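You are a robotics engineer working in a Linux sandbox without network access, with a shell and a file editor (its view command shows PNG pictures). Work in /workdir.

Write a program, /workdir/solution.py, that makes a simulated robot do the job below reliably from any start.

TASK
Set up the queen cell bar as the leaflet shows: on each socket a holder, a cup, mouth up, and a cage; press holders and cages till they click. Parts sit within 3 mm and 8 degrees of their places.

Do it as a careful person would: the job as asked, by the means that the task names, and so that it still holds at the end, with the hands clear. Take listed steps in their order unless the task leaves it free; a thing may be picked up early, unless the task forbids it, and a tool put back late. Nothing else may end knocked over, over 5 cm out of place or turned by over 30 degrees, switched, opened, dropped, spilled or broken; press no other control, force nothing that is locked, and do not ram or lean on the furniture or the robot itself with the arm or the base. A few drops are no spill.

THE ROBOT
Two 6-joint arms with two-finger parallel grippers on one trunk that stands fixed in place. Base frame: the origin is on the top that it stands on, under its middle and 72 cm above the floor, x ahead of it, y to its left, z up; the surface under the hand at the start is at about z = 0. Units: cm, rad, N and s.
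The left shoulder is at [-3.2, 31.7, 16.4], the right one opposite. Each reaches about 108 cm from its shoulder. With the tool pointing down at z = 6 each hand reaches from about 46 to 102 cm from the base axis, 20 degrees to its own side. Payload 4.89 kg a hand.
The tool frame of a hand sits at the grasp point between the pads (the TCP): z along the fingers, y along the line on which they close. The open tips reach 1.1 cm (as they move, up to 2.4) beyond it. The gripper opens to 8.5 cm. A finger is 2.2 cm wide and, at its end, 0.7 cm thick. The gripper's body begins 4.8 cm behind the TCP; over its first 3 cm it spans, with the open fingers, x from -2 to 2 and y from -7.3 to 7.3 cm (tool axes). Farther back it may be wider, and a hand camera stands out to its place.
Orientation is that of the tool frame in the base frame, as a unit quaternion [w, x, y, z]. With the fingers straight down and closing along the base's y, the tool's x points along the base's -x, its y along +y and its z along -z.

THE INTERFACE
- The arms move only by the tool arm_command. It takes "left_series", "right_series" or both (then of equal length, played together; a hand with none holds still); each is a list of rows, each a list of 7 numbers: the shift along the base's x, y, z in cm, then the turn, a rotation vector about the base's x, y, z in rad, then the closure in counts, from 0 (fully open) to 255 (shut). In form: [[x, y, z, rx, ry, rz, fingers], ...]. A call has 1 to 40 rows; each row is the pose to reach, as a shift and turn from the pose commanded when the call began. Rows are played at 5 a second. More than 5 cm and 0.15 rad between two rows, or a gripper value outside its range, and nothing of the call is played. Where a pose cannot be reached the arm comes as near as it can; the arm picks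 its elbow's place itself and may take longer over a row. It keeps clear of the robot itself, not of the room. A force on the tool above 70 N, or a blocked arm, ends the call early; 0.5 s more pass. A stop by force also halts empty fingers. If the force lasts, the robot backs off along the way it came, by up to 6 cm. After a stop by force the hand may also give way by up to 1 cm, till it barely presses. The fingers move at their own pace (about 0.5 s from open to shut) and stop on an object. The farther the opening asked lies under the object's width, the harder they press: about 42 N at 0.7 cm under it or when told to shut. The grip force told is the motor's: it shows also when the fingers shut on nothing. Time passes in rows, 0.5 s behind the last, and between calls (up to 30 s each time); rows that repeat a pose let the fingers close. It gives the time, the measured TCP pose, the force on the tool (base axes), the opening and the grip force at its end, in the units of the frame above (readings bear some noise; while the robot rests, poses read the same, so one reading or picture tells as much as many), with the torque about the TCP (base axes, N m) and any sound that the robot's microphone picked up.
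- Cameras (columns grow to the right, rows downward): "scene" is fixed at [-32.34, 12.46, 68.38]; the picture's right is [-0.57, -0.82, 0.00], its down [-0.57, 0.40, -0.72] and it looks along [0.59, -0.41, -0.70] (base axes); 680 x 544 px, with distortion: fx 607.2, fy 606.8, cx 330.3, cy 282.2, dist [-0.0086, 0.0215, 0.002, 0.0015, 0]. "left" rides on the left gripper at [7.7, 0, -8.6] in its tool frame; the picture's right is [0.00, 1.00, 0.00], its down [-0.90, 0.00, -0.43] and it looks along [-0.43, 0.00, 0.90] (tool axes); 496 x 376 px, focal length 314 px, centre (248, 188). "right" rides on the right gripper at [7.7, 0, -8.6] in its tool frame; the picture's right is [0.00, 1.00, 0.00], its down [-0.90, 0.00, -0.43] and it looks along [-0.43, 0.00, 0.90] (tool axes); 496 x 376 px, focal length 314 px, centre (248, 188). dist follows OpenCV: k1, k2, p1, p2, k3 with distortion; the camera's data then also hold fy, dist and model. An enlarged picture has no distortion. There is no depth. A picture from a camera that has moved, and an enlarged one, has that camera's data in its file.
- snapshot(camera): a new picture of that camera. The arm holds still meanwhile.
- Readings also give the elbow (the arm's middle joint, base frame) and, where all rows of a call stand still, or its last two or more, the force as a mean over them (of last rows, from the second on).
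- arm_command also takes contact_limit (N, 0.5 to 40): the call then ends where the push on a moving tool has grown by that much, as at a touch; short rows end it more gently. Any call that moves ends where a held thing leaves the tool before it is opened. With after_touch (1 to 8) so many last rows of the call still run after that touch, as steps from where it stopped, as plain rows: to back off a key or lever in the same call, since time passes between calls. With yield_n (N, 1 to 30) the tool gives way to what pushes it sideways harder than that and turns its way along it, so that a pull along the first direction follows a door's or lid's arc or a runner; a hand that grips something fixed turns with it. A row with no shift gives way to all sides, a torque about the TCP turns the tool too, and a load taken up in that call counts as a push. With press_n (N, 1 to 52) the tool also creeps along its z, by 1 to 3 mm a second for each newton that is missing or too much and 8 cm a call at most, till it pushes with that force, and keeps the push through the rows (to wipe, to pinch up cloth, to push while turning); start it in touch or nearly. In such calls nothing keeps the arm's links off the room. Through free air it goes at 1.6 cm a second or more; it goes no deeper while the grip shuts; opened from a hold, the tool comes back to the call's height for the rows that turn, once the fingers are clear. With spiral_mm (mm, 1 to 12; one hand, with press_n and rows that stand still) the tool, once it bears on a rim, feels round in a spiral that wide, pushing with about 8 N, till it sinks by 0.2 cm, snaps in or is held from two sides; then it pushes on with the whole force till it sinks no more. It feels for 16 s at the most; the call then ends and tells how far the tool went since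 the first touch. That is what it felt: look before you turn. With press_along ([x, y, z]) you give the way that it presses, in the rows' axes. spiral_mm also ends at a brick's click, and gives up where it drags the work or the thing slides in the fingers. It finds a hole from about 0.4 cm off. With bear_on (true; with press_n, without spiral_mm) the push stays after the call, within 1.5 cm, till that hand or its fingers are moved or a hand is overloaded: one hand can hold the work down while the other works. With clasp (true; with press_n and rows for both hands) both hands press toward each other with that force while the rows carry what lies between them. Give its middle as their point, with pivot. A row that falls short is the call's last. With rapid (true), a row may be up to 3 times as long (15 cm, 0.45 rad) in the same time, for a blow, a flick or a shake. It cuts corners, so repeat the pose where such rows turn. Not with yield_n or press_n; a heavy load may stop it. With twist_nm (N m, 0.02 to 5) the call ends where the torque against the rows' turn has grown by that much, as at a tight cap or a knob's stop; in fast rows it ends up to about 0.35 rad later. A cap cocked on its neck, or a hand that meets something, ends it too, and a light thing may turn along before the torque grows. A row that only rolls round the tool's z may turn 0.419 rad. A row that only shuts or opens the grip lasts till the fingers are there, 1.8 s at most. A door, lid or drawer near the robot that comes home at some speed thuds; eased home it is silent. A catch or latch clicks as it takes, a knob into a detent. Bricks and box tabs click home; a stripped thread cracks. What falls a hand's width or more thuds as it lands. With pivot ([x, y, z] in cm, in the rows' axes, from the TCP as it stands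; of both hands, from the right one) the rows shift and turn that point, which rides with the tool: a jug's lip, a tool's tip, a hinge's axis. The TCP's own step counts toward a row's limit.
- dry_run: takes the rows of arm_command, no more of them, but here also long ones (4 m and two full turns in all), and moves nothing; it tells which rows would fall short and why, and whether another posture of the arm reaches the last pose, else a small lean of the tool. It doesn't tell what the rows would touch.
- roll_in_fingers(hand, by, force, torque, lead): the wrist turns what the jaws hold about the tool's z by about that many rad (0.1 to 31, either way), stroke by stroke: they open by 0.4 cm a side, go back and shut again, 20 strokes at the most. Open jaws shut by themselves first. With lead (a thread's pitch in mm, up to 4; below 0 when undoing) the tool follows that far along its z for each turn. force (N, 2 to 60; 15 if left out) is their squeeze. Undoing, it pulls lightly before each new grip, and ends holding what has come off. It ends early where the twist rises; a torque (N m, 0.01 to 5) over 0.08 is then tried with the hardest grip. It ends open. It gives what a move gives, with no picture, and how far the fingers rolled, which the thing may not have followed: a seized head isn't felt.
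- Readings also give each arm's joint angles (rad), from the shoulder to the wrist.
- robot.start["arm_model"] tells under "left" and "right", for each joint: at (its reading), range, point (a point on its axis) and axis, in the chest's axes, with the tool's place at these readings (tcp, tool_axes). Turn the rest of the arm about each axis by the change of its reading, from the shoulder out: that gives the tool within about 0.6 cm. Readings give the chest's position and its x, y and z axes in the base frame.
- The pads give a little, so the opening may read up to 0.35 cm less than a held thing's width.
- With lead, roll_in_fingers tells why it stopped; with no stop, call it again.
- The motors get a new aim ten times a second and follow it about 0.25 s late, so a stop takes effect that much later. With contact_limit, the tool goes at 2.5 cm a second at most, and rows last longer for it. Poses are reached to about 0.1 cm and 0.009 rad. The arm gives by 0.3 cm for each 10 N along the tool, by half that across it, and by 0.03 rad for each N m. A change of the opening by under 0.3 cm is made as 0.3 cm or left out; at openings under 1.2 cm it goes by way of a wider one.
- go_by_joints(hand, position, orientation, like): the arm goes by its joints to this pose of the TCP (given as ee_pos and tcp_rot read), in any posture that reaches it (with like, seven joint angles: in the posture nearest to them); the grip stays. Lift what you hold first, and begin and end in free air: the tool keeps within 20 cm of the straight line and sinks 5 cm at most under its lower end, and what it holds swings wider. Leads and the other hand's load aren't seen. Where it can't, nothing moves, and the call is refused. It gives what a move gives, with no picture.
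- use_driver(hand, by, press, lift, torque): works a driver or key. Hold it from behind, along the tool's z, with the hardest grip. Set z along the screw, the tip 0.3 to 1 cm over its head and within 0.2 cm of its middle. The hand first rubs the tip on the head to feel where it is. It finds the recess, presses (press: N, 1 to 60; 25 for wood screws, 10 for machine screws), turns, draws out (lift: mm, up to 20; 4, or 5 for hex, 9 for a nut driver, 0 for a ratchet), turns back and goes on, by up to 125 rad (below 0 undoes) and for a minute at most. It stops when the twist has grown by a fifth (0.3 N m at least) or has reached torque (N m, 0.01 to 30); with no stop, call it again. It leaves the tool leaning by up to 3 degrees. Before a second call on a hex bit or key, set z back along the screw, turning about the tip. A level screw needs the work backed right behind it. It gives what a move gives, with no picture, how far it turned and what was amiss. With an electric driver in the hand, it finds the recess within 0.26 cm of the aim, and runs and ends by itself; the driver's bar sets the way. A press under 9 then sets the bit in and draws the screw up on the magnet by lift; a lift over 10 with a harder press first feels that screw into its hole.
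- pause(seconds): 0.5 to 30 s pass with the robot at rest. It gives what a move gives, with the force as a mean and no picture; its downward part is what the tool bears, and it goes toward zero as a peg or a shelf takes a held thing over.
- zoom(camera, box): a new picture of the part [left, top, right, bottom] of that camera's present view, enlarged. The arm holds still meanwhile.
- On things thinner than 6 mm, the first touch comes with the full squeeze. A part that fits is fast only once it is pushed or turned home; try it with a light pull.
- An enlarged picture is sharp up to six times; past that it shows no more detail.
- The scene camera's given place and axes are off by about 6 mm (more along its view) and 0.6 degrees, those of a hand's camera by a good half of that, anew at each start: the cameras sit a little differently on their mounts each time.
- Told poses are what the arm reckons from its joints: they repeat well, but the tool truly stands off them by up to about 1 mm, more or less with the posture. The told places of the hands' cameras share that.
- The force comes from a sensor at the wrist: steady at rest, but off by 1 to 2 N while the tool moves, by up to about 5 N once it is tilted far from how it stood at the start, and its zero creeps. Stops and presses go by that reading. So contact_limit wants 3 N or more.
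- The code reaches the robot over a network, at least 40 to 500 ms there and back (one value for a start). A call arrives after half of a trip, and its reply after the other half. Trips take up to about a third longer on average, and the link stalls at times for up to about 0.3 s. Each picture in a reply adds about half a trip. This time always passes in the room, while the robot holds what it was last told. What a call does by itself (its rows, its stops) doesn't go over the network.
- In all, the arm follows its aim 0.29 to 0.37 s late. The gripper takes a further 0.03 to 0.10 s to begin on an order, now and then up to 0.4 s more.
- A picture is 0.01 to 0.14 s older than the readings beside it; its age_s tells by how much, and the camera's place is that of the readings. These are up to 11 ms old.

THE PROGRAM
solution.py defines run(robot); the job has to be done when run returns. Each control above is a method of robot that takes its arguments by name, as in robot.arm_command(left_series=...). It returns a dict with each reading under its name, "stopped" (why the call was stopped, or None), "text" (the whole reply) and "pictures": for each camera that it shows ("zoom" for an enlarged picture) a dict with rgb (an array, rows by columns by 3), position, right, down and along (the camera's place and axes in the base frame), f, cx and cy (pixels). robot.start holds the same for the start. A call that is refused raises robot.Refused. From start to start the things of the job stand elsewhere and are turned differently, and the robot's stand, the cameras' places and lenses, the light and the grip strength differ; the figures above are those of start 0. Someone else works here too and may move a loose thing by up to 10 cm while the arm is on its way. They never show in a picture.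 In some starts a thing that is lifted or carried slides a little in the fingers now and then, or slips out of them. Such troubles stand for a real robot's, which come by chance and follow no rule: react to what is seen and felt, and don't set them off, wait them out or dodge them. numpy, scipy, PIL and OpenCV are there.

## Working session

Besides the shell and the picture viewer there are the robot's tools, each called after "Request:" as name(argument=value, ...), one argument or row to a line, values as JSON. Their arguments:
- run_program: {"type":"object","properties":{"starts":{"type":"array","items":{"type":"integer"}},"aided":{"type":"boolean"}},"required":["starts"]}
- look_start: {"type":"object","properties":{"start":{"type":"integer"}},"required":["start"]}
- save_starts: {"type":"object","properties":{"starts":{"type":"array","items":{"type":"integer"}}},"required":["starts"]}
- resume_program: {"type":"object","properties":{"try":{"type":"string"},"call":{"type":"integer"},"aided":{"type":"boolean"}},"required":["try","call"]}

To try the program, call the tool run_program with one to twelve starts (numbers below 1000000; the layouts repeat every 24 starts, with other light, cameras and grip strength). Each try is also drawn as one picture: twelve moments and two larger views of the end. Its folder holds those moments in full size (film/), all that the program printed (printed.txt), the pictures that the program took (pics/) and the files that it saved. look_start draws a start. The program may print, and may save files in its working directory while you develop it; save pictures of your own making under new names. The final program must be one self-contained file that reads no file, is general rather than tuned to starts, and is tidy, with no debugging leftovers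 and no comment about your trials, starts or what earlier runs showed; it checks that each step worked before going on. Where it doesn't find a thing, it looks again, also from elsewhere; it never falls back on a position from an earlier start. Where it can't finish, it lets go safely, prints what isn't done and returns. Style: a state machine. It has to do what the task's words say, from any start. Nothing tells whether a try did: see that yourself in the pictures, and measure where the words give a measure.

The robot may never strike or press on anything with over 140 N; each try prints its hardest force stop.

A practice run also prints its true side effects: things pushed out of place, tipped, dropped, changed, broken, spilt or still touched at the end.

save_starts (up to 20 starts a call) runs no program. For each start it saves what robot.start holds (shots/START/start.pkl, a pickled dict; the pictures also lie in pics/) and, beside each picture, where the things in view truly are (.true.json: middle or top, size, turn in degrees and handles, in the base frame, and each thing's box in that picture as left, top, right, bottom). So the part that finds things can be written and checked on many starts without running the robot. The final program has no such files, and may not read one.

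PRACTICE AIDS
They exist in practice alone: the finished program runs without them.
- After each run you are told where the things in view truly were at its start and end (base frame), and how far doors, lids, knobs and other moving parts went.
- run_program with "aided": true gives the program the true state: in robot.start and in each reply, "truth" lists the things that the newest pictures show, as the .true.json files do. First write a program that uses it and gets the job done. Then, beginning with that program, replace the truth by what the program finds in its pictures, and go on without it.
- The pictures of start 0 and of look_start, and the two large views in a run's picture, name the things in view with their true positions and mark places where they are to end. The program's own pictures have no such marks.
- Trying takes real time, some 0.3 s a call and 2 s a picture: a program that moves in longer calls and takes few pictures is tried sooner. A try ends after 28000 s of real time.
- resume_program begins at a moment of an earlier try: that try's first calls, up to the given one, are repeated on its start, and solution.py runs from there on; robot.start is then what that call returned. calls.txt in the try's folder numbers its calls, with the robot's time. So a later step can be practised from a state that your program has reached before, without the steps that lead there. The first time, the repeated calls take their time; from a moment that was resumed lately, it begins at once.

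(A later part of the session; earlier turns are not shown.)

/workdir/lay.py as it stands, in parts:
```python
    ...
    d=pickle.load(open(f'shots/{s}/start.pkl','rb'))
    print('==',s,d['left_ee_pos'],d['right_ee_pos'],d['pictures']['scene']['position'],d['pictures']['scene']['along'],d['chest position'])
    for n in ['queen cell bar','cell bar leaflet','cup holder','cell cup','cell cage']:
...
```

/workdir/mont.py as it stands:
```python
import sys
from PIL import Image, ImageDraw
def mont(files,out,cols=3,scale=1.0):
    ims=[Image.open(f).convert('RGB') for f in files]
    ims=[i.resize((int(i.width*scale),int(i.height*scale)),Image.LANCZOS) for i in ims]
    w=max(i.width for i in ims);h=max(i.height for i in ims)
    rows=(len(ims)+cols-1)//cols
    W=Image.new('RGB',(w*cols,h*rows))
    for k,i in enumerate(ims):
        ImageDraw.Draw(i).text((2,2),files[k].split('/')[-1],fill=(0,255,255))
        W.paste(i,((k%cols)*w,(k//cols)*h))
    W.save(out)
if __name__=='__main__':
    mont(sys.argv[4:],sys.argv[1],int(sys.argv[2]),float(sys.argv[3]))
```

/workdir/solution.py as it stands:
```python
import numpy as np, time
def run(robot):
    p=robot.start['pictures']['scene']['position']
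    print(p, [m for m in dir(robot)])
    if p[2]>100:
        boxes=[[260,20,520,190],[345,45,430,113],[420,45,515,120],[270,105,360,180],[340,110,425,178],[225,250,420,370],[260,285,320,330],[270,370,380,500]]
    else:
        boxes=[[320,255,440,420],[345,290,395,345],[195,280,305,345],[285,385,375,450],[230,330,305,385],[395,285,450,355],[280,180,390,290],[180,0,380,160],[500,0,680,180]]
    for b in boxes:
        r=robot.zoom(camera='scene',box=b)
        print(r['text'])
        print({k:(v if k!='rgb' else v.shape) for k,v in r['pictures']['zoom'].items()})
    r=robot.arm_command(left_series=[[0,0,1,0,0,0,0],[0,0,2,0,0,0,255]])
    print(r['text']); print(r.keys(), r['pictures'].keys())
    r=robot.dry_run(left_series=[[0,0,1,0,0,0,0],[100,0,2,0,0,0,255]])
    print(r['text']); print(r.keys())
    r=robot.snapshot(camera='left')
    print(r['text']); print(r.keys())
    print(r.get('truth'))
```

View /workdir/v/a.png

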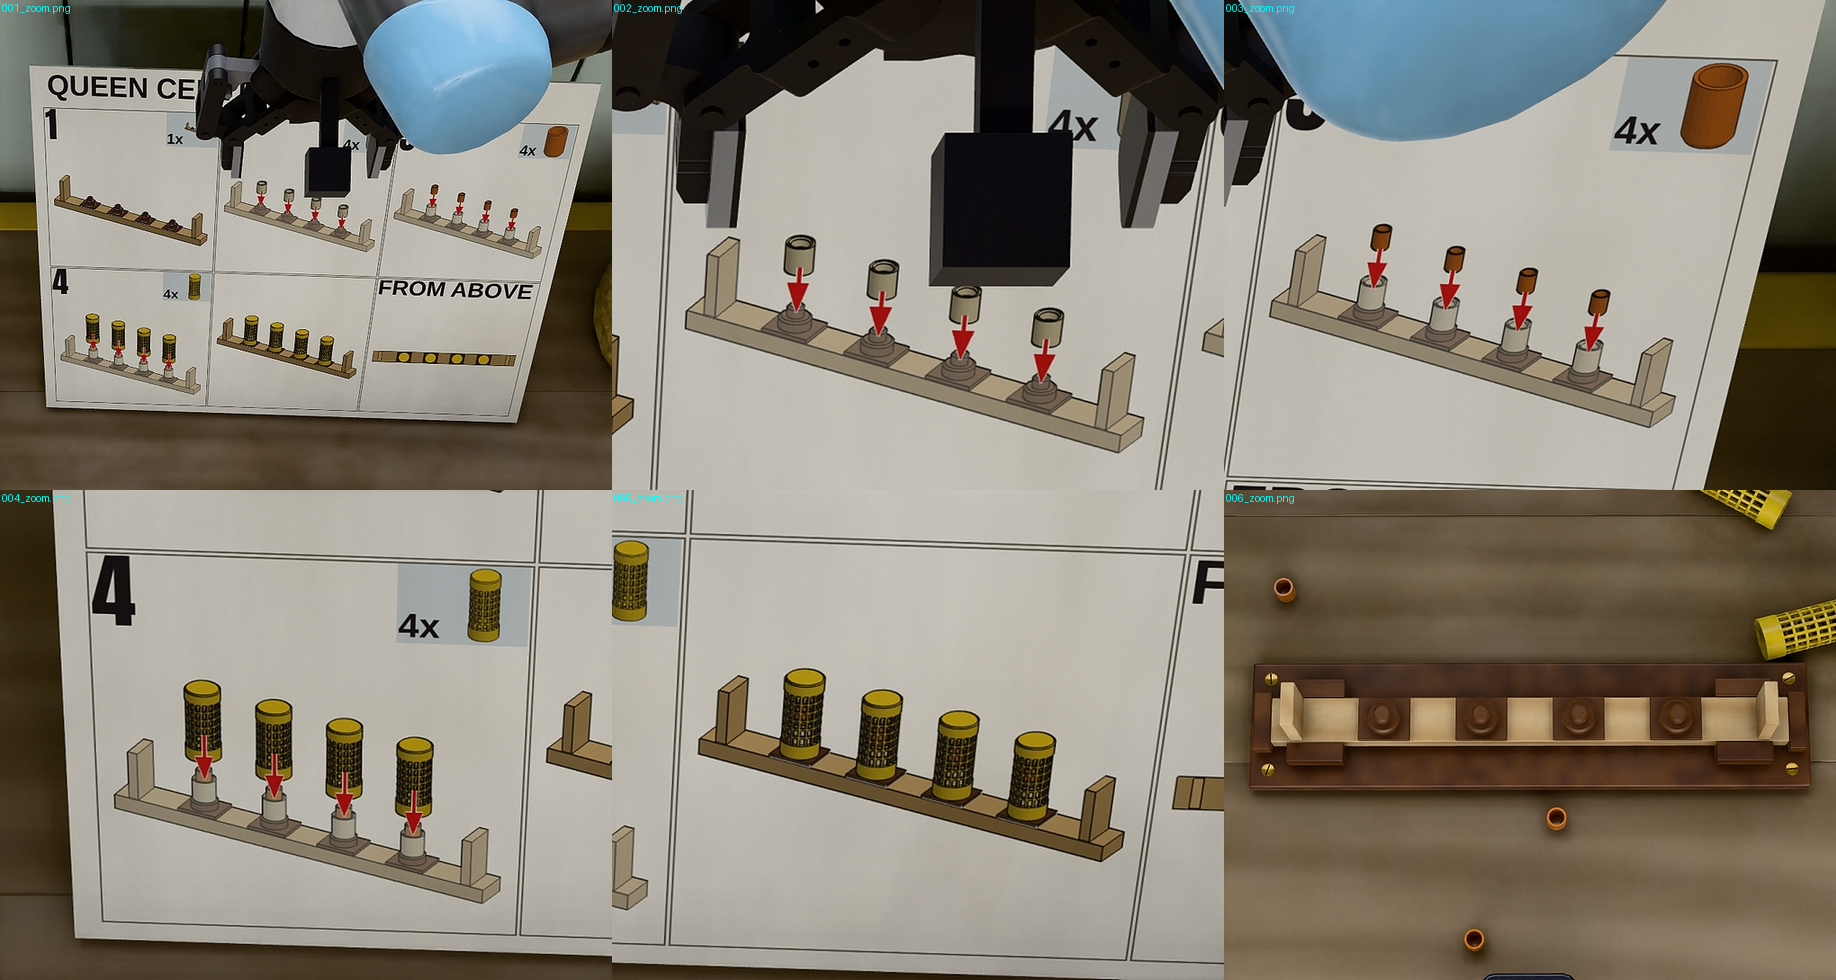

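View /workdir/v/b.png

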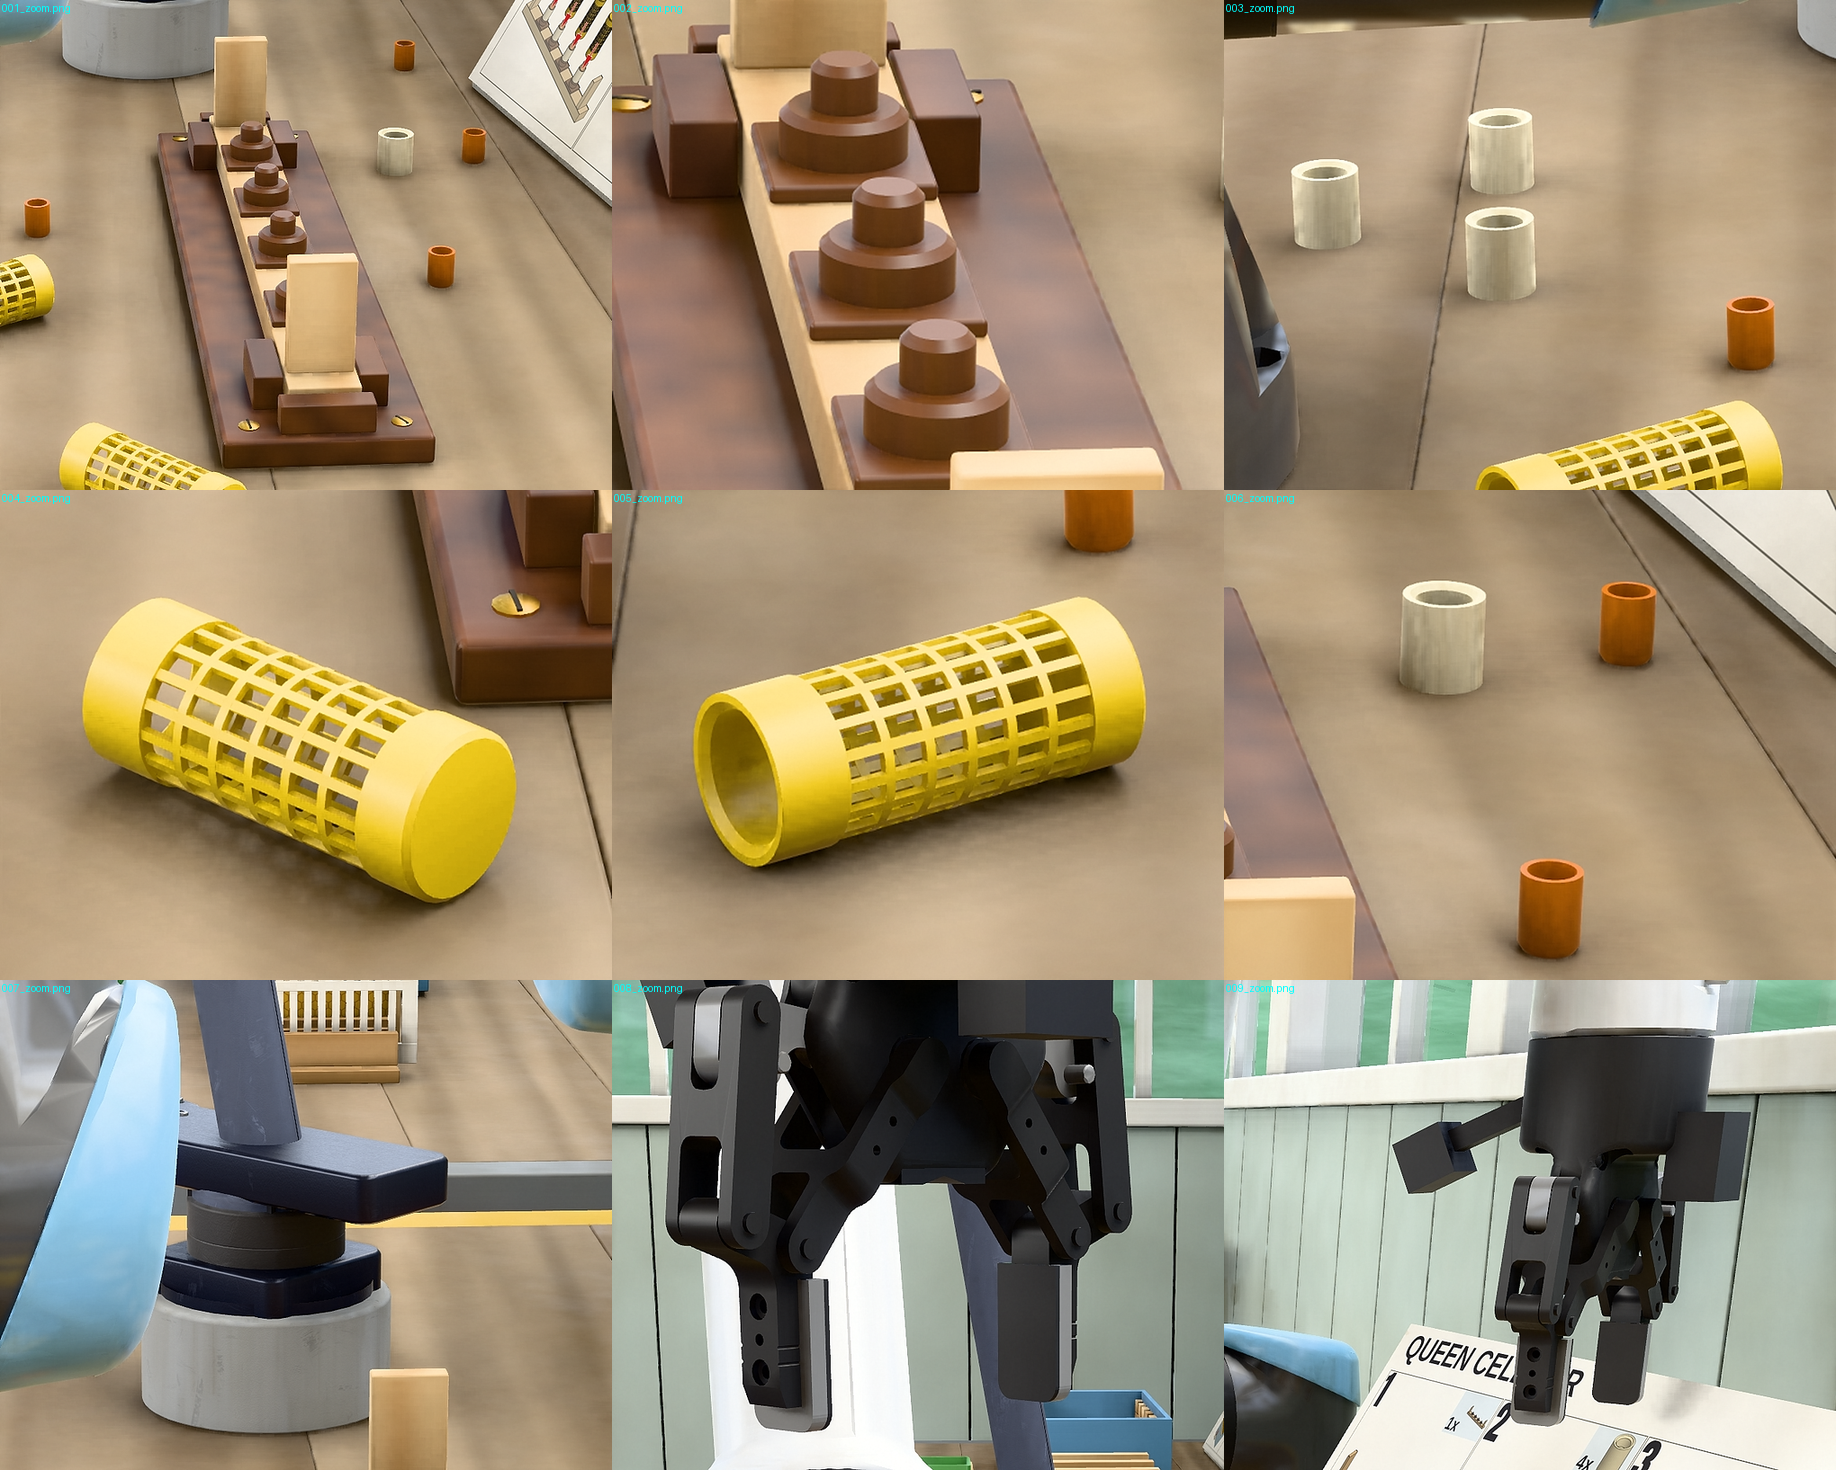

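```bash
cd /workdir; mkdir -p ex; cat > ex/base.py <<'E'
import numpy as np, time, pickle, cv2
from scipy.spatial.transform import Rotation as Rot
np.set_printoptions(precision=3,suppress=True,linewidth=160)
def quat2R(q): return Rot.from_quat([q[1],q[2],q[3],q[0]]).as_matrix()
def toolR(yaw,tilt=0.0):
    """yaw: direction of tool x (camera side) ; tilt>0 : fingers swing toward the camera side (camera on top)"""
    c,s=np.cos(yaw),np.sin(yaw)
    x=np.array([c,s,0.]);z=np.array([0,0,-1.]);y=np.cross(z,x)
    return np.column_stack([x*np.cos(tilt)-z*np.sin(tilt),y,z*np.cos(tilt)+x*np.sin(tilt)])
class A:
    def __init__(s,robot,name):
        s.r=robot;s.n=name;s.last=robot.start;s.g=0;s.sync()
    def sync(s):
        s.p=np.array(s.last[s.n+'_ee_pos']);s.R=quat2R(s.last[s.n+'_tcp_rot'])
    def rows(s,p,R,g,step=4.5,astep=0.14):
        d=np.array(p,float)-s.p;rv=Rot.from_matrix(R@s.R.T).as_rotvec()
        n=int(max(1,np.ceil(np.linalg.norm(d)/step),np.ceil(np.linalg.norm(rv)/astep)))
        return [[*map(float,d*k/n),*map(float,rv*k/n),g] for k in range(1,n+1)]
    def go(s,p=None,R=None,g=None,step=4.5,hold=0,say=True,**kw):
        p=s.p if p is None else np.array(p,float);R=s.R if R is None else R
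        if g is not None: s.g=g
        rows=s.rows(p,R,s.g,step); rows+= [rows[-1]]*hold
        r=s.r.arm_command(**{s.n+'_series':rows},**kw);s.last=r
        s.p,s.R=p,R
        n=s.n
        ex={k:v for k,v in r.items() if not k.startswith(('left_','right_','chest')) and k not in('text','truth','pictures','clock') and 'allow a turn' not in k and v is not None}
        if say: print(r['clock'],n,'cmd',p,'at',r[n+'_ee_pos'],'dR',Rot.from_matrix(quat2R(r[n+'_tcp_rot'])@R.T).as_rotvec(),'g',s.g,'w',r[n+'_width'],r[n+'_grasp_force'],'F',r[n+'_ft_force'],r[n+'_moment'],ex)
        if r['stopped'] or kw: s.sync()
        return r
    def zoom(s,P,half,cam=None):
        """zoom the hand camera on a point, half = half height in px"""
        q=s.R.T@(np.array(P)-s.p)-np.array([7.7,0,-8.6])
        z=q@np.array([-.43,0,.903]);u=248+314*q[1]/z;v=188+314*(q@np.array([-.903,0,-.43]))/z
        hw=half*496/376
        u=np.clip(u,hw,496-hw);v=np.clip(v,half,376-half)
        return s.r.zoom(camera=s.n,box=[float(u-hw),float(v-half),float(u+hw),float(v+half)])['pictures']['zoom']
def proj(c,P):
    d=np.array(P)-c['position'];z=d@c['along']
    return np.stack([c['cx']+c['f']*(d@c['right'])/z,c['cy']+c['f']*(d@c['down'])/z],-1)
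def szoom(robot,P,cm):
    c=robot.start['pictures']['scene'];u,v=proj(c,P);h=cm*c['f']/((np.array(P)-c['position'])@c['along'])
    u=np.clip(u,h*1.25,680-h*1.25);v=np.clip(v,h,544-h)
    return robot.zoom(camera='scene',box=[float(u-h*1.25),float(v-h),float(u+h*1.25),float(v+h)])['pictures']['zoom']
E
cat > ex/e1.py <<'E'
def run(robot):
    R=A(robot,'right');c=robot.start['pictures']['scene']['position']
    P=np.array([38.,-63,26.]);d=c-P;yaw=np.arctan2(d[1],d[0])
    log=[]
    R.go(P,toolR(yaw-np.pi/2),hold=3)
    log.append((R.last,szoom(robot,P+[0,0,8],11)))
    R.go(P-[0,0,12],hold=3)
    log.append((R.last,robot.snapshot(camera='scene')['pictures']['scene']))
    P=P+[0,0,4]
    R.go(P,toolR(yaw),hold=3)
    for g in [0,130,175,200,220,255]:
        R.go(g=g,hold=3)
        log.append((R.last,szoom(robot,P+[0,0,4.5],7.5)))
    for g in [240,230,225,215,205,195,185,170,150,100,50]:
        R.go(g=g,hold=2)
    pickle.dump(log,open('log.pkl','wb'))
E
cat ex/base.py ex/e1.py > solution.py
```

```text
(no output)
```

Request:
run_program(
  starts=[22],
  aided=true,
)

```text
start 22: the program ran to its end; ended at 39 s after 28 calls; force stops 0; side effects: none; picture: runs/004_start22/film.png
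truly, at the start (base frame, cm): cell cup middle [36.4, -13.5, 0.8], turned 115.0 degrees; cell cup middle [25.7, -3.4, 0.8], turned -52.0 degrees; cell cup middle [10.3, -27.3, 0.8], turned 169.0 degrees; cup holder middle [18.3, -39.1, 1.0], turned 37.0 degrees; cell cage middle [54.4, -34.0, 1.4], turned -28.0 degrees; cup holder middle [14.0, -28.5, 1.0], turned -136.0 degrees; cell cage middle [55.0, -44.0, 1.4], turned -117.0 degrees; cup holder middle [24.6, -29.0, 1.0], turned -75.0 degrees; cell cage middle [29.5, -41.1, 1.4], turned -129.0 degrees; cup holder middle [31.2, -13.1, 1.0], turned 134.0 degrees; cell cage middle [17.1, -32.9, 1.4], turned -112.0 degrees; cell bar leaflet middle [44.0, -1.6, 13.3], turned -41.0 degrees; queen cell bar middle [27.2, -22.3, 4.2], turned -45.0 degrees
truly, at the end (base frame, cm): cell cup middle [36.4, -13.5, 0.8], turned 115.0 degrees; cell cup middle [25.7, -3.4, 0.8], turned -52.0 degrees; cell cup middle [10.3, -27.3, 0.8], turned 169.0 degrees; cup holder middle [18.3, -39.1, 1.0], turned 37.0 degrees; cell cage middle [54.4, -34.0, 1.4], turned -28.0 degrees; cup holder middle [14.0, -28.5, 1.0], turned -136.0 degrees; cell cage middle [55.0, -44.0, 1.4], turned -117.0 degrees; cup holder middle [24.6, -29.0, 1.0], turned -75.0 degrees; cell cage middle [29.5, -41.1, 1.4], turned -129.0 degrees; cup holder middle [31.2, -13.1, 1.0], turned 134.0 degrees; cell cage middle [17.1, -32.9, 1.4], turned -112.0 degrees; cell bar leaflet middle [44.0, -1.6, 13.3], turned -41.0 degrees; queen cell bar middle [27.2, -22.3, 4.2], turned -45.0 degrees
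0.001] g 0 w 8.52 0.0 F [-0.2, -0.4, -0.7] [0.06, -0.03, 0.0] {}
10.5 right cmd [ 38. -63.  30.] at [38.03, -62.95, 30.01] dR [-0.002 -0.003  0.001] g 0 w 8.52 0.1 F [-0.4, -0.5, -0.6] [0.09, -0.06, 0.0] {}
12.9 right cmd [ 38. -63.  30.] at [38.03, -62.95, 30.01] dR [-0.002 -0.003  0.001] g 130 w 4.12 0.1 F [-0.2, -0.6, -0.6] [0.1, -0.04, 0.0] {}
15.0 right cmd [ 38. -63.  30.] at [38.03, -62.95, 30.01] dR [-0.002 -0.003  0.001] g 175 w 2.64 0.1 F [-0.4, -0.6, -0.5] [0.11, -0.06, 0.0] {}
17.2 right cmd [ 38. -63.  30.] at [38.03, -62.95, 30.01] dR [-0.002 -0.003  0.001] g 200 w 1.84 0.0 F [-0.2, -0.6, -0.6] [0.1, -0.03, 0.0] {}
19.3 right cmd [ 38. -63.  30.] at [38.03, -62.95, 30.01] dR [-0.002 -0.003  0.001] g 220 w 1.12 0.1 F [-0.3, -0.5, -0.7] [0.08, -0.05, 0.0] {}
21.4 right cmd [ 38. -63.  30.] at [38.03, -62.95, 30.0] dR [-0.002 -0.003  0.001] g 255 w 0.0 28.7 F [-0.5, -0.4, -0.7] [0.07, -0.07, 0.0] {}
23.4 right cmd [ 38. -63.  30.] at [38.03, -62.94, 30.0] dR [-0.002 -0.003  0.001] g 240 w 0.6 0.0 F [-0.1, -0.5, -0.6] [0.08, -0.02, 0.0] {}
24.8 right cmd [ 38. -63.  30.] at [38.03, -62.94, 30.0] dR [-0.002 -0.003  0.001] g 230 w 0.8 0.0 F [-0.5, -0.5, -0.8] [0.08, -0.09, 0.0] {}
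26.9 right cmd [ 38. -63.  30.] at [38.03, -62.94, 30.0] dR [-0.002 -0.003  0.001] g 225 w 1.0 0.0 F [-0.4, -0.5, -0.8] [0.08, -0.06, 0.0] {}
28.3 right cmd [ 38. -63.  30.] at [38.03, -62.94, 30.0] dR [-0.002 -0.003  0.001] g 215 w 1.28 0.1 F [-0.5, -0.5, -0.7] [0.09, -0.07, 0.0] {}
29.8 right cmd [ 38. -63.  30.] at [38.03, -62.94, 29.99] dR [-0.002 -0.003  0.001] g 205 w 1.68 0.0 F [-0.4, -0.5, -0.5] [0.08, -0.06, 0.0] {}
31.2 right cmd [ 38. -63.  30.] at [38.03, -62.94, 29.99] dR [-0.002 -0.003  0.001] g 195 w 2.0 0.1 F [-0.2, -0.5, -0.7] [0.07, -0.04, 0.01] {}
32.6 right cmd [ 38. -63.  30.] at [38.04, -62.94, 29.99] dR [-0.002 -0.003  0.001] g 185 w 2.28 0.0 F [-0.4, -0.4, -0.6] [0.08, -0.06, 0.01] {}
34.3 right cmd [ 38. -63.  30.] at [38.03, -62.94, 29.99] dR [-0.002 -0.003  0.001] g 170 w 2.8 0.1 F [-0.4, -0.3, -0.6] [0.05, -0.07, 0.01] {}
35.9 right cmd [ 38. -63.  30.] at [38.04, -62.94, 29.99] dR [-0.002 -0.003  0.001] g 150 w 3.48 0.1 F [-0.4, -0.6, -0.7] [0.1, -0.06, 0.0] {}
37.5 right cmd [ 38. -63.  30.] at [38.03, -62.94, 29.99] dR [-0.002 -0.003  0.001] g 100 w 5.2 0.1 F [-0.2, -0.4, -0.5] [0.07, -0.04, 0.0] {}
39.2 right cmd [ 38. -63.  30.] at [38.04, -62.94, 29.99] dR [-0.002 -0.003  0.001] g 50 w 6.88 0.0 F [-0.5, -0.3, -0.7] [0.06, -0.08, 0.01] {}
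```

```bash
cd /workdir; ls runs/004_start22; head -3 runs/004_start22/printed.txt; cat > ex/a1.py <<'E'
exec(open('ex/base.py').read())
log=pickle.load(open('runs/004_start22/log.pkl','rb'))
ims=[]
for i,(r,c) in enumerate(log):
    if i in(1,3): continue
    p=np.array(r['right_ee_pos']);R=quat2R(r['right_tcp_rot'])
    im=c['rgb'].copy(); im=(255*(im/255.)**0.6).astype(np.uint8)
    ax=0 if i==0 else 1
    for a in range(-12,13):
        for z in range(-20,4):
            q=np.zeros(3);q[ax]=a;q[2]=z
            u=proj(c,p+R@q); cv2.circle(im,(int(round(u[0])),int(round(u[1]))),2 if a%5==0 or z%5==0 else 1,(255,0,0) if a==0 or z==0 else (255,255,0),-1)
    cv2.putText(im,str(r['right_width']),(10,30),0,1,(0,0,255),2)
    ims.append(im)
cv2.imwrite('v/a.png',np.vstack([np.hstack(ims[:3]),np.hstack(ims[3:6])])[:,:,::-1])
E
python3 ex/a1.py
```

```text
calls.txt
film
film.png
log.pkl
pics
printed.txt
solution.py
2.4 right cmd [ 38. -63.  26.] at [38.03, -62.95, 25.97] dR [ 0.    -0.002 -0.003] g 0 w 8.52 0.0 F [-0.1, -0.7, 0.0] [0.1, -0.03, 0.02] {}
4.8 right cmd [ 38. -63.  14.] at [38.05, -62.98, 14.01] dR [ 0.    -0.002 -0.003] g 0 w 8.52 0.0 F [0.2, -0.2, 0.1] [0.03, 0.02, 0.02] {}
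8.9 right cmd [ 38. -63.  30.] at [38.03, -62.95, 30.02] dR [-0.002 -0.003  0.001] g 0 w 8.52 0.0 F [-0.2, -0.4, -0.7] [0.06, -0.03, 0.0] {}
```

View /workdir/v/a.png

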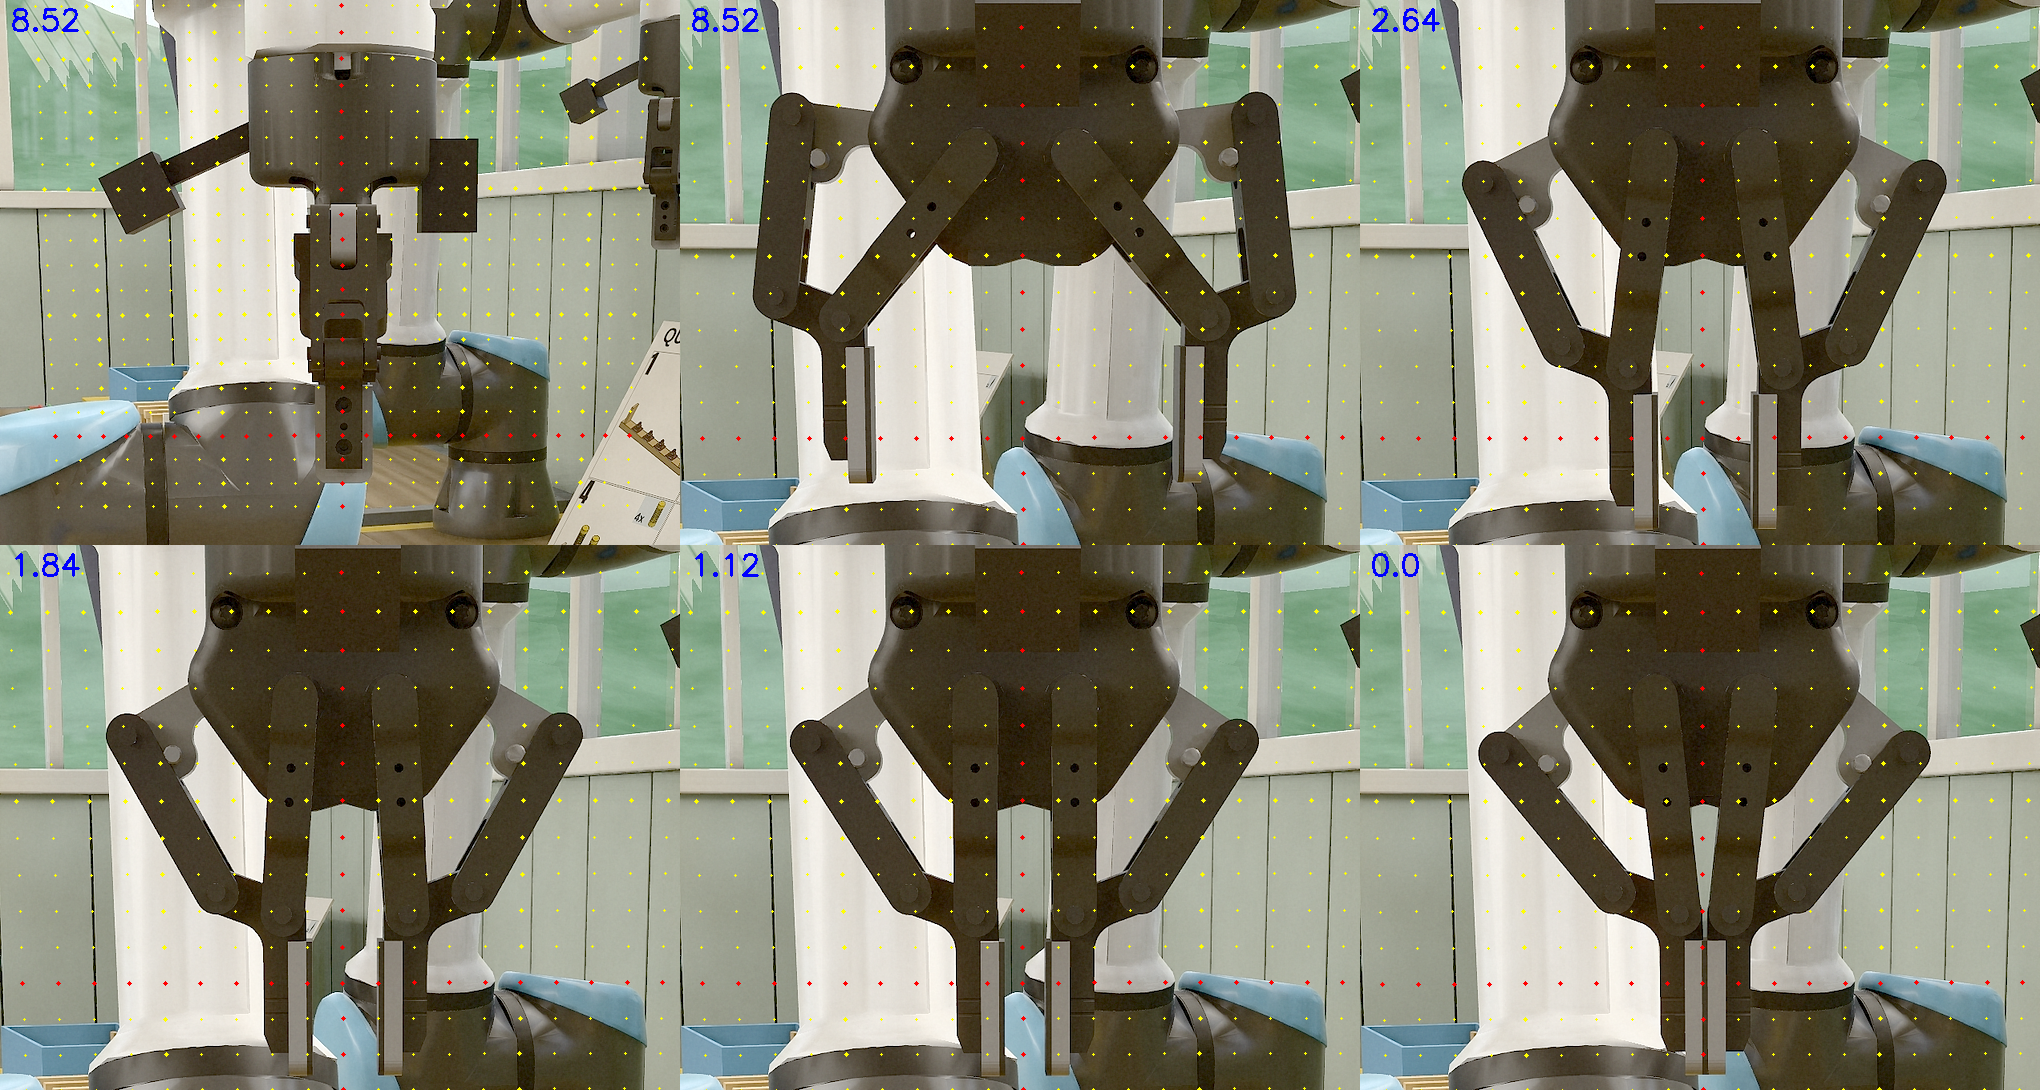

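```bash
cd /workdir; cat > ex/e2.py <<'E'
def cnt(w): return int(np.clip(round((8.52-w)/0.0334),0,255))
def run(robot):
    L=A(robot,'left');R=A(robot,'right');log=[]
    def shot(tag,P,half):
        c=L.zoom(P,half);r=dict(L.last);log.append((tag,r,c));pickle.dump(log,open('log.pkl','wb'))
    def tr(name):
        r=robot.snapshot(camera='scene');print([(t['centre'],t['yaw'],t['tilt'],t['foot_top_z']) for t in r['truth'] if t['name']==name])
    R.go([45,-50,38]);
    L.go([40,30,25])
    S=np.array([28.5,8,3.])
    for yaw,tilt in [(np.pi,0),(np.pi,0.73),(np.pi*1.5,0.3),(np.pi*0.75,0.3),(np.pi,-0.75)]:
        L.go(S+[0,0,10],toolR(yaw,tilt),g=0,hold=2); shot('sock',S,70)
    H=np.array([33.8,30.1,1.0])
    L.go([30,20,16],toolR(np.pi,0))
    for tilt in (0.73,0):
        L.go(H+[0,0,6],toolR(np.pi,tilt),g=cnt(3.5),hold=2); shot('holder',H,45)
    L.go([*H[:2],3.0],hold=1); L.go(g=255,hold=2); L.go([*H[:2],12],hold=1)
    shot('held',L.p-[0,0,2],60)
    L.go([*S[:2],12]);L.go([*S[:2],8.2],hold=2); shot('over',S+[0,0,1.5],90)
    L.go([*S[:2],6.0],step=0.15,contact_limit=4); shot('touch',S+[0,0,1.5],90)
    for f in (10,20,30,45):
        r=L.go(hold=5,press_n=f); print(r['text'])
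    shot('pressed',S+[0,0,1.5],90);tr('cup holder')
    L.go(g=cnt(3.2),hold=1);L.go([*S[:2],12]);shot('seated',S+[0,0,1.5],70)
    C=np.array([37.8,15.5,0.8])
    L.go(C+[0,0,11])
    for tilt in (0.73,0):
        L.go(C+[0,0,6],toolR(np.pi,tilt),g=cnt(3.0),hold=2); shot('cup',C,40)
    L.go([*C[:2],3.35],hold=1); L.go(g=cnt(1.6),hold=1);L.go(g=cnt(1.0),hold=2); L.go([*C[:2],12],hold=1)
    shot('held',L.p-[0,0,2.5],60)
    L.go([*S[:2],12]);L.go([*S[:2],9.4],hold=2); shot('over',S+[0,0,2.5],90)
    L.go([*S[:2],7.0],step=0.15,contact_limit=4); shot('touch',S+[0,0,2.5],90)
    tr('cell cup')
    L.go(g=cnt(3.0),hold=1);L.go([*S[:2],12]);shot('seated',S+[0,0,1.5],70);tr('cell cup')
    L.go(S+[0,0,8],toolR(np.pi,-0.75),g=0,hold=2); shot('side',S+[0,0,1.5],90)
E
cat ex/base.py ex/e2.py > solution.py
```

```text
(no output)
```

Request:
run_program(
  starts=[6],
  aided=true,
)

```text
start 6: the program ran to its end; ended at 86 s after 57 calls; force stops 1, the hardest at 72 N; side effects: none; picture: runs/005_start6/film.png
truly, at the start (base frame, cm): cell cup middle [41.6, -2.6, 0.8], turned -78.0 degrees; cell cup middle [4.4, 10.0, 0.8], turned -72.0 degrees; cell cup middle [37.8, 15.5, 0.8], turned 104.0 degrees; cell cup middle [43.1, 13.4, 0.8], turned -15.0 degrees; cup holder middle [24.7, 33.0, 1.0], turned 97.0 degrees; cell cage middle [38.1, -15.0, 1.4], turned -115.0 degrees; cup holder middle [33.8, 30.1, 1.0], turned 33.0 degrees; cell cage middle [18.8, -11.6, 1.4], turned 132.0 degrees; cup holder middle [20.6, 16.2, 1.0], turned 139.0 degrees; cell cage middle [5.3, -12.1, 1.4], turned 148.0 degrees; cup holder middle [19.7, 10.7, 1.0], turned -146.0 degrees; cell cage middle [9.8, -25.7, 1.4], turned 46.0 degrees; cell bar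 leaflet middle [65.2, 7.0, 13.3], turned -94.0 degrees; queen cell bar middle [28.5, 5.0, 4.2], turned -90.0 degrees; small straw skep middle [65.5, -45.0, 8.2], turned -90.0 degrees
truly, at the end (base frame, cm): cell cup middle [41.6, -2.6, 0.8], turned -78.0 degrees; cell cup middle [4.4, 10.0, 0.8], turned -72.0 degrees; cell cup middle [28.5, 8.0, 5.8], turned 107.0 degrees; cell cup middle [43.1, 13.4, 0.8], turned -15.0 degrees; cell cage middle [38.1, -15.0, 1.4], turned -115.0 degrees; cup holder middle [28.5, 8.0, 4.7], turned 32.0 degrees; cell cage middle [18.8, -11.6, 1.4], turned 132.0 degrees; cup holder middle [20.6, 16.2, 1.0], turned 139.0 degrees; cell cage middle [5.3, -12.1, 1.4], turned 148.0 degrees; cell cage middle [9.8, -25.7, 1.4], turned 46.0 degrees; queen cell bar middle [28.5, 5.0, 4.2], turned -90.0 degrees; cell bar leaflet middle [65.2, 7.0, 13.3], turned -94.0 degrees; small straw skep middle [65.5, -45.0, 8.2], turned -90.0 degrees
ed one', 'stops so far': '1, the hardest at 72 N', 'stopped in row 2 (left hand)': 'the force on the tool passed its limit at 72 N (the readings are from after the stop); the commanded pose is now the measured one'}
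67.9 left cmd [37.7  15.52  2.33] at [37.7, 15.49, 2.39] dR [-0.002 -0.002  0.   ] g 207 w 1.56 0.6 F [0.2, -0.3, 2.6] [-0.05, -0.04, -0.03] {'stops so far': '1, the hardest at 72 N'}
69.4 left cmd [37.7  15.52  2.33] at [37.7, 15.47, 2.4] dR [-0.002 -0.002  0.   ] g 225 w 1.2 21.5 F [0.0, 0.0, 3.4] [-0.03, 0.01, -0.01] {'stops so far': '1, the hardest at 72 N'}
71.1 left cmd [37.8 15.5 12. ] at [37.77, 15.48, 11.99] dR [-0.002  0.     0.   ] g 225 w 1.2 20.6 F [0.0, 0.3, -0.3] [-0.03, 0.0, -0.01] {'stops so far': '1, the hardest at 72 N'}
73.2 left cmd [28.5  8.  12. ] at [28.45, 7.98, 11.96] dR [-0.    -0.004 -0.   ] g 225 w 1.2 21.0 F [0.1, 0.5, -0.1] [-0.06, 0.03, -0.01] {'stops so far': '1, the hardest at 72 N'}
74.7 left cmd [28.5  8.   9.4] at [28.49, 8.01, 9.38] dR [-0.002  0.     0.   ] g 225 w 1.2 21.0 F [0.1, 0.2, 0.0] [-0.01, 0.02, 0.0] {'stops so far': '1, the hardest at 72 N'}
78.2 left cmd [28.5  8.   7. ] at [28.47, 8.0, 8.09] dR [0. 0. 0.] g 225 w 1.2 21.3 F [0.1, 0.0, 0.8] [0.0, 0.01, 0.0] {'stopped': "stopped in row 12 (left hand): the force on the tool changed by as much as was asked; the commanded pose now lies on the row's line, as far along as the tool got", 'stops so far': '1, the hardest at 72 N', 'stopped in row 12 (left hand)': "the force on the tool changed by as much as was asked; the commanded pose now lies on the row's line, as far along as the tool got"}
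[([41.6, -2.6, 0.8], -78.0, 0, [0.0, 1.6]), ([4.4, 10.0, 0.8], -72.0, 0, [0.0, 1.6]), ([28.5, 8.0, 6.5], 104.0, 0, [5.7, 7.3]), ([43.1, 13.4, 0.8], -15.0, 0, [0.0, 1.6])]
80.6 left cmd [28.47  8.    8.09] at [28.47, 8.0, 8.08] dR [-0.002  0.     0.   ] g 165 w 3.0 0.0 F [0.3, 0.0, 0.0] [0.01, 0.06, -0.01] {'stops so far': '1, the hardest at 72 N'}
81.7 left cmd [28.5  8.  12. ] at [28.49, 8.01, 12.0] dR [-0.002  0.     0.   ] g 165 w 3.0 0.1 F [0.0, 0.3, -0.1] [-0.03, 0.0, -0.02] {'stops so far': '1, the hardest at 72 N'}
[([41.6, -2.6, 0.8], -78.0, 0, [0.0, 1.6]), ([4.4, 10.0, 0.8], -72.0, 0, [0.0, 1.6]), ([28.5, 8.0, 5.8], 107.0, 0, [5.0, 6.6]), ([43.1, 13.4, 0.8], -15.0, 0, [0.0, 1.6])]
85.1 left cmd [28.5  8.  11. ] at [28.51, 7.96, 11.04] dR [0.    0.005 0.   ] g 0 w 8.51 0.1 F [1.2, -0.2, -1.0] [0.01, -0.02, 0.07] {'stops so far': '1, the hardest at 72 N'}
```

```bash
cd /workdir; grep -v -E '^(left_|right_|chest|clock|left joints)' runs/005_start6/printed.txt | cut -c1-330; python3 mont.py v/a.png 5 0.8 runs/005_start6/pics/*zoom.png; cat runs/005_start6/pics/004_zoom.json
```

```text
2.8 right cmd [ 45. -50.  38.] at [44.93, -49.98, 38.0] dR [ 0.004 -0.002  0.   ] g 0 w 8.51 0.0 F [-0.1, 0.4, 0.3] [-0.06, 0.0, 0.0] {}
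4.5 left cmd [40. 30. 25.] at [40.0, 30.04, 24.99] dR [ 0.002 -0.004  0.   ] g 0 w 8.51 0.0 F [-0.1, 0.1, 0.2] [0.0, -0.01, -0.01] {}
7.2 left cmd [28.5  8.  13. ] at [28.47, 8.05, 13.02] dR [0.    0.002 0.   ] g 0 w 8.51 0.1 F [-0.2, 0.8, 0.2] [-0.1, -0.02, 0.0] {}
10.2 left cmd [28.5  8.  13. ] at [28.52, 8.01, 13.04] dR [-0.003  0.    -0.001] g 0 w 8.51 0.1 F [-0.9, 0.6, -0.7] [0.02, 0.03, 0.01] {}
14.3 left cmd [28.5  8.  13. ] at [28.5, 7.97, 13.03] dR [-0.005 -0.001  0.   ] g 0 w 8.51 0.1 F [-0.5, -0.7, 1.1] [0.09, -0.06, 0.03] {}
19.5 left cmd [28.5  8.  13. ] at [28.53, 7.97, 13.01] dR [-0.002  0.     0.003] g 0 w 8.51 0.0 F [-0.1, 0.2, -0.8] [0.07, 0.03, -0.02] {}
23.4 left cmd [28.5  8.  13. ] at [28.51, 7.99, 13.03] dR [-0.003  0.003  0.001] g 0 w 8.51 0.1 F [1.2, 0.4, -1.0] [-0.06, -0.03, 0.01] {}
25.9 left cmd [30. 20. 16.] at [29.97, 20.02, 15.99] dR [-0.006  0.     0.002] g 0 w 8.51 0.1 F [0.1, -0.1, 0.0] [0.01, 0.0, -0.01] {}
28.4 left cmd [33.8 30.1  7. ] at [33.82, 30.09, 7.0] dR [ 0.001  0.    -0.003] g 150 w 3.55 0.1 F [-1.2, 0.5, -0.2] [0.04, -0.05, 0.0] {}
31.4 left cmd [33.8 30.1  7. ] at [33.86, 30.12, 7.04] dR [ 0.004 -0.    -0.004] g 150 w 3.55 0.0 F [0.0, -0.2, 0.0] [0.03, -0.01, 0.0] {}
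33.2 left cmd [33.8 30.1  3. ] at [33.74, 30.11, 2.99] dR [ 0.004  0.002 -0.004] g 150 w 3.55 0.1 F [0.4, 0.0, 0.4] [0.01, 0.07, -0.02] {}
34.9 left cmd [33.8 30.1  3. ] at [33.74, 30.11, 2.99] dR [ 0.004  0.002 -0.004] g 255 w 1.77 48.4 F [0.1, -0.2, 0.7] [0.02, 0.0, -0.02] {}
36.5 left cmd [33.8 30.1 12. ] at [33.76, 30.1, 12.04] dR [ 0.004  0.002 -0.004] g 255 w 1.77 48.8 F [0.0, 0.2, -0.5] [-0.03, 0.0, -0.02] {}
39.0 left cmd [28.5  8.  12. ] at [28.48, 7.97, 12.0] dR [ 0.002 -0.    -0.004] g 255 w 1.77 48.5 F [0.2, 0.3, -0.3] [-0.04, 0.03, -0.01] {}
40.5 left cmd [28.5  8.   8.2] at [28.49, 8.07, 8.21] dR [ 0.002 -0.    -0.002] g 255 w 1.77 48.9 F [-0.1, 0.0, 0.3] [0.0, -0.01, 0.0] {}
43.6 left cmd [28.5  8.   6. ] at [28.57, 7.98, 7.35] dR [ 0.002 -0.    -0.002] g 255 w 1.77 48.8 F [0.0, -0.1, 0.1] [0.01, -0.04, 0.0] {'stopped': "stopped in row 9 (left hand): the force on the tool changed by as much as was asked; the commanded pose now lies on the row's line, as far along as the tool got", 'stopped in row 9 
46.1 left cmd [28.57  7.98  7.35] at [28.47, 7.99, 7.17] dR [ 0.002 -0.     0.   ] g 255 w 1.77 48.8 F [-1.9, 1.4, 7.7] [0.08, 0.0, -0.02] {}
48.2 left cmd [28.47  7.99  7.17] at [28.49, 8.0, 6.71] dR [-0.002  0.    -0.   ] g 255 w 1.77 48.2 F [-3.1, 3.3, 20.2] [0.08, 0.17, -0.02] {'heard': 'snap'}
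heard: snap
50.3 left cmd [28.49  8.    6.71] at [28.5, 8.0, 6.63] dR [-0.    -0.002  0.002] g 255 w 1.77 48.9 F [-5.3, 5.2, 30.2] [0.11, 0.19, 0.06] {}
52.5 left cmd [28.5   8.    6.63] at [28.58, 7.99, 5.94] dR [-0.    -0.002 -0.   ] g 255 w 1.77 48.7 F [-5.0, 7.7, 44.8] [0.18, 0.2, 0.1] {}
[([24.7, 33.0, 1.0], 97.0, 0, [0.0, 2.0]), ([28.5, 8.0, 4.7], 32.0, 0, [3.7, 5.7]), ([20.6, 16.2, 1.0], 139.0, 0, [0.0, 2.0]), ([19.7, 10.7, 1.0], -146.0, 0, [0.0, 2.0])]
55.9 left cmd [28.58  7.99  5.94] at [28.57, 7.99, 5.94] dR [0. 0. 0.] g 159 w 3.15 0.0 F [0.0, 0.2, 0.1] [-0.02, 0.0, 0.0] {}
57.1 left cmd [28.5  8.  12. ] at [28.36, 8.05, 10.47] dR [0. 0. 0.] g 159 w 3.15 0.1 F [0.4, 0.0, -0.4] [0.0, 0.04, -0.02] {}
59.1 left cmd [37.8 15.5 11.8] at [37.75, 15.59, 10.27] dR [-0.004  0.002 -0.   ] g 159 w 3.15 0.0 F [-0.4, 0.2, 0.1] [-0.03, -0.05, 0.0] {}
61.6 left cmd [37.8 15.5  6.8] at [37.69, 15.53, 5.26] dR [ 0.002  0.002 -0.001] g 165 w 3.15 0.1 F [-1.1, 0.9, -0.3] [0.0, -0.04, 0.04] {}
64.6 left cmd [37.8 15.5  6.8] at [37.71, 15.55, 5.22] dR [ 0.002  0.008 -0.002] g 165 w 3.15 0.0 F [-0.3, 0.1, -0.1] [0.0, -0.04, -0.01] {}
66.3 left cmd [37.8  15.5   3.35] at [37.7, 15.52, 2.33] dR [ 0.006  0.01  -0.002] g 165 w 3.15 0.0 F [-0.9, 0.6, 2.8] [-0.04, 0.04, -0.01] {'stopped': 'stopped in row 2 (left hand): the force on the tool passed its limit at 72 N (the readings are from after the stop); the commanded pose is now the measured one', 'stops so far':
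67.9 left cmd [37.7  15.52  2.33] at [37.7, 15.49, 2.39] dR [-0.002 -0.002  0.   ] g 207 w 1.56 0.6 F [0.2, -0.3, 2.6] [-0.05, -0.04, -0.03] {'stops so far': '1, the hardest at 72 N'}
69.4 left cmd [37.7  15.52  2.33] at [37.7, 15.47, 2.4] dR [-0.002 -0.002  0.   ] g 225 w 1.2 21.5 F [0.0, 0.0, 3.4] [-0.03, 0.01, -0.01] {'stops so far': '1, the hardest at 72 N'}
71.1 left cmd [37.8 15.5 12. ] at [37.77, 15.48, 11.99] dR [-0.002  0.     0.   ] g 225 w 1.2 20.6 F [0.0, 0.3, -0.3] [-0.03, 0.0, -0.01] {'stops so far': '1, the hardest at 72 N'}
73.2 left cmd [28.5  8.  12. ] at [28.45, 7.98, 11.96] dR [-0.    -0.004 -0.   ] g 225 w 1.2 21.0 F [0.1, 0.5, -0.1] [-0.06, 0.03, -0.01] {'stops so far': '1, the hardest at 72 N'}
74.7 left cmd [28.5  8.   9.4] at [28.49, 8.01, 9.38] dR [-0.002  0.     0.   ] g 225 w 1.2 21.0 F [0.1, 0.2, 0.0] [-0.01, 0.02, 0.0] {'stops so far': '1, the hardest at 72 N'}
78.2 left cmd [28.5  8.   7. ] at [28.47, 8.0, 8.09] dR [0. 0. 0.] g 225 w 1.2 21.3 F [0.1, 0.0, 0.8] [0.0, 0.01, 0.0] {'stopped': "stopped in row 12 (left hand): the force on the tool changed by as much as was asked; the commanded pose now lies on the row's line, as far along as the tool got", 'stops so far': '1, the hardest at
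[([41.6, -2.6, 0.8], -78.0, 0, [0.0, 1.6]), ([4.4, 10.0, 0.8], -72.0, 0, [0.0, 1.6]), ([28.5, 8.0, 6.5], 104.0, 0, [5.7, 7.3]), ([43.1, 13.4, 0.8], -15.0, 0, [0.0, 1.6])]
80.6 left cmd [28.47  8.    8.09] at [28.47, 8.0, 8.08] dR [-0.002  0.     0.   ] g 165 w 3.0 0.0 F [0.3, 0.0, 0.0] [0.01, 0.06, -0.01] {'stops so far': '1, the hardest at 72 N'}
81.7 left cmd [28.5  8.  12. ] at [28.49, 8.01, 12.0] dR [-0.002  0.     0.   ] g 165 w 3.0 0.1 F [0.0, 0.3, -0.1] [-0.03, 0.0, -0.02] {'stops so far': '1, the hardest at 72 N'}
[([41.6, -2.6, 0.8], -78.0, 0, [0.0, 1.6]), ([4.4, 10.0, 0.8], -72.0, 0, [0.0, 1.6]), ([28.5, 8.0, 5.8], 107.0, 0, [5.0, 6.6]), ([43.1, 13.4, 0.8], -15.0, 0, [0.0, 1.6])]
85.1 left cmd [28.5  8.  11. ] at [28.51, 7.96, 11.04] dR [0.    0.005 0.   ] g 0 w 8.51 0.1 F [1.2, -0.2, -1.0] [0.01, -0.02, 0.07] {'stops so far': '1, the hardest at 72 N'}cat: runs/005_start6/pics/004_zoom.json: No such file or directory
```

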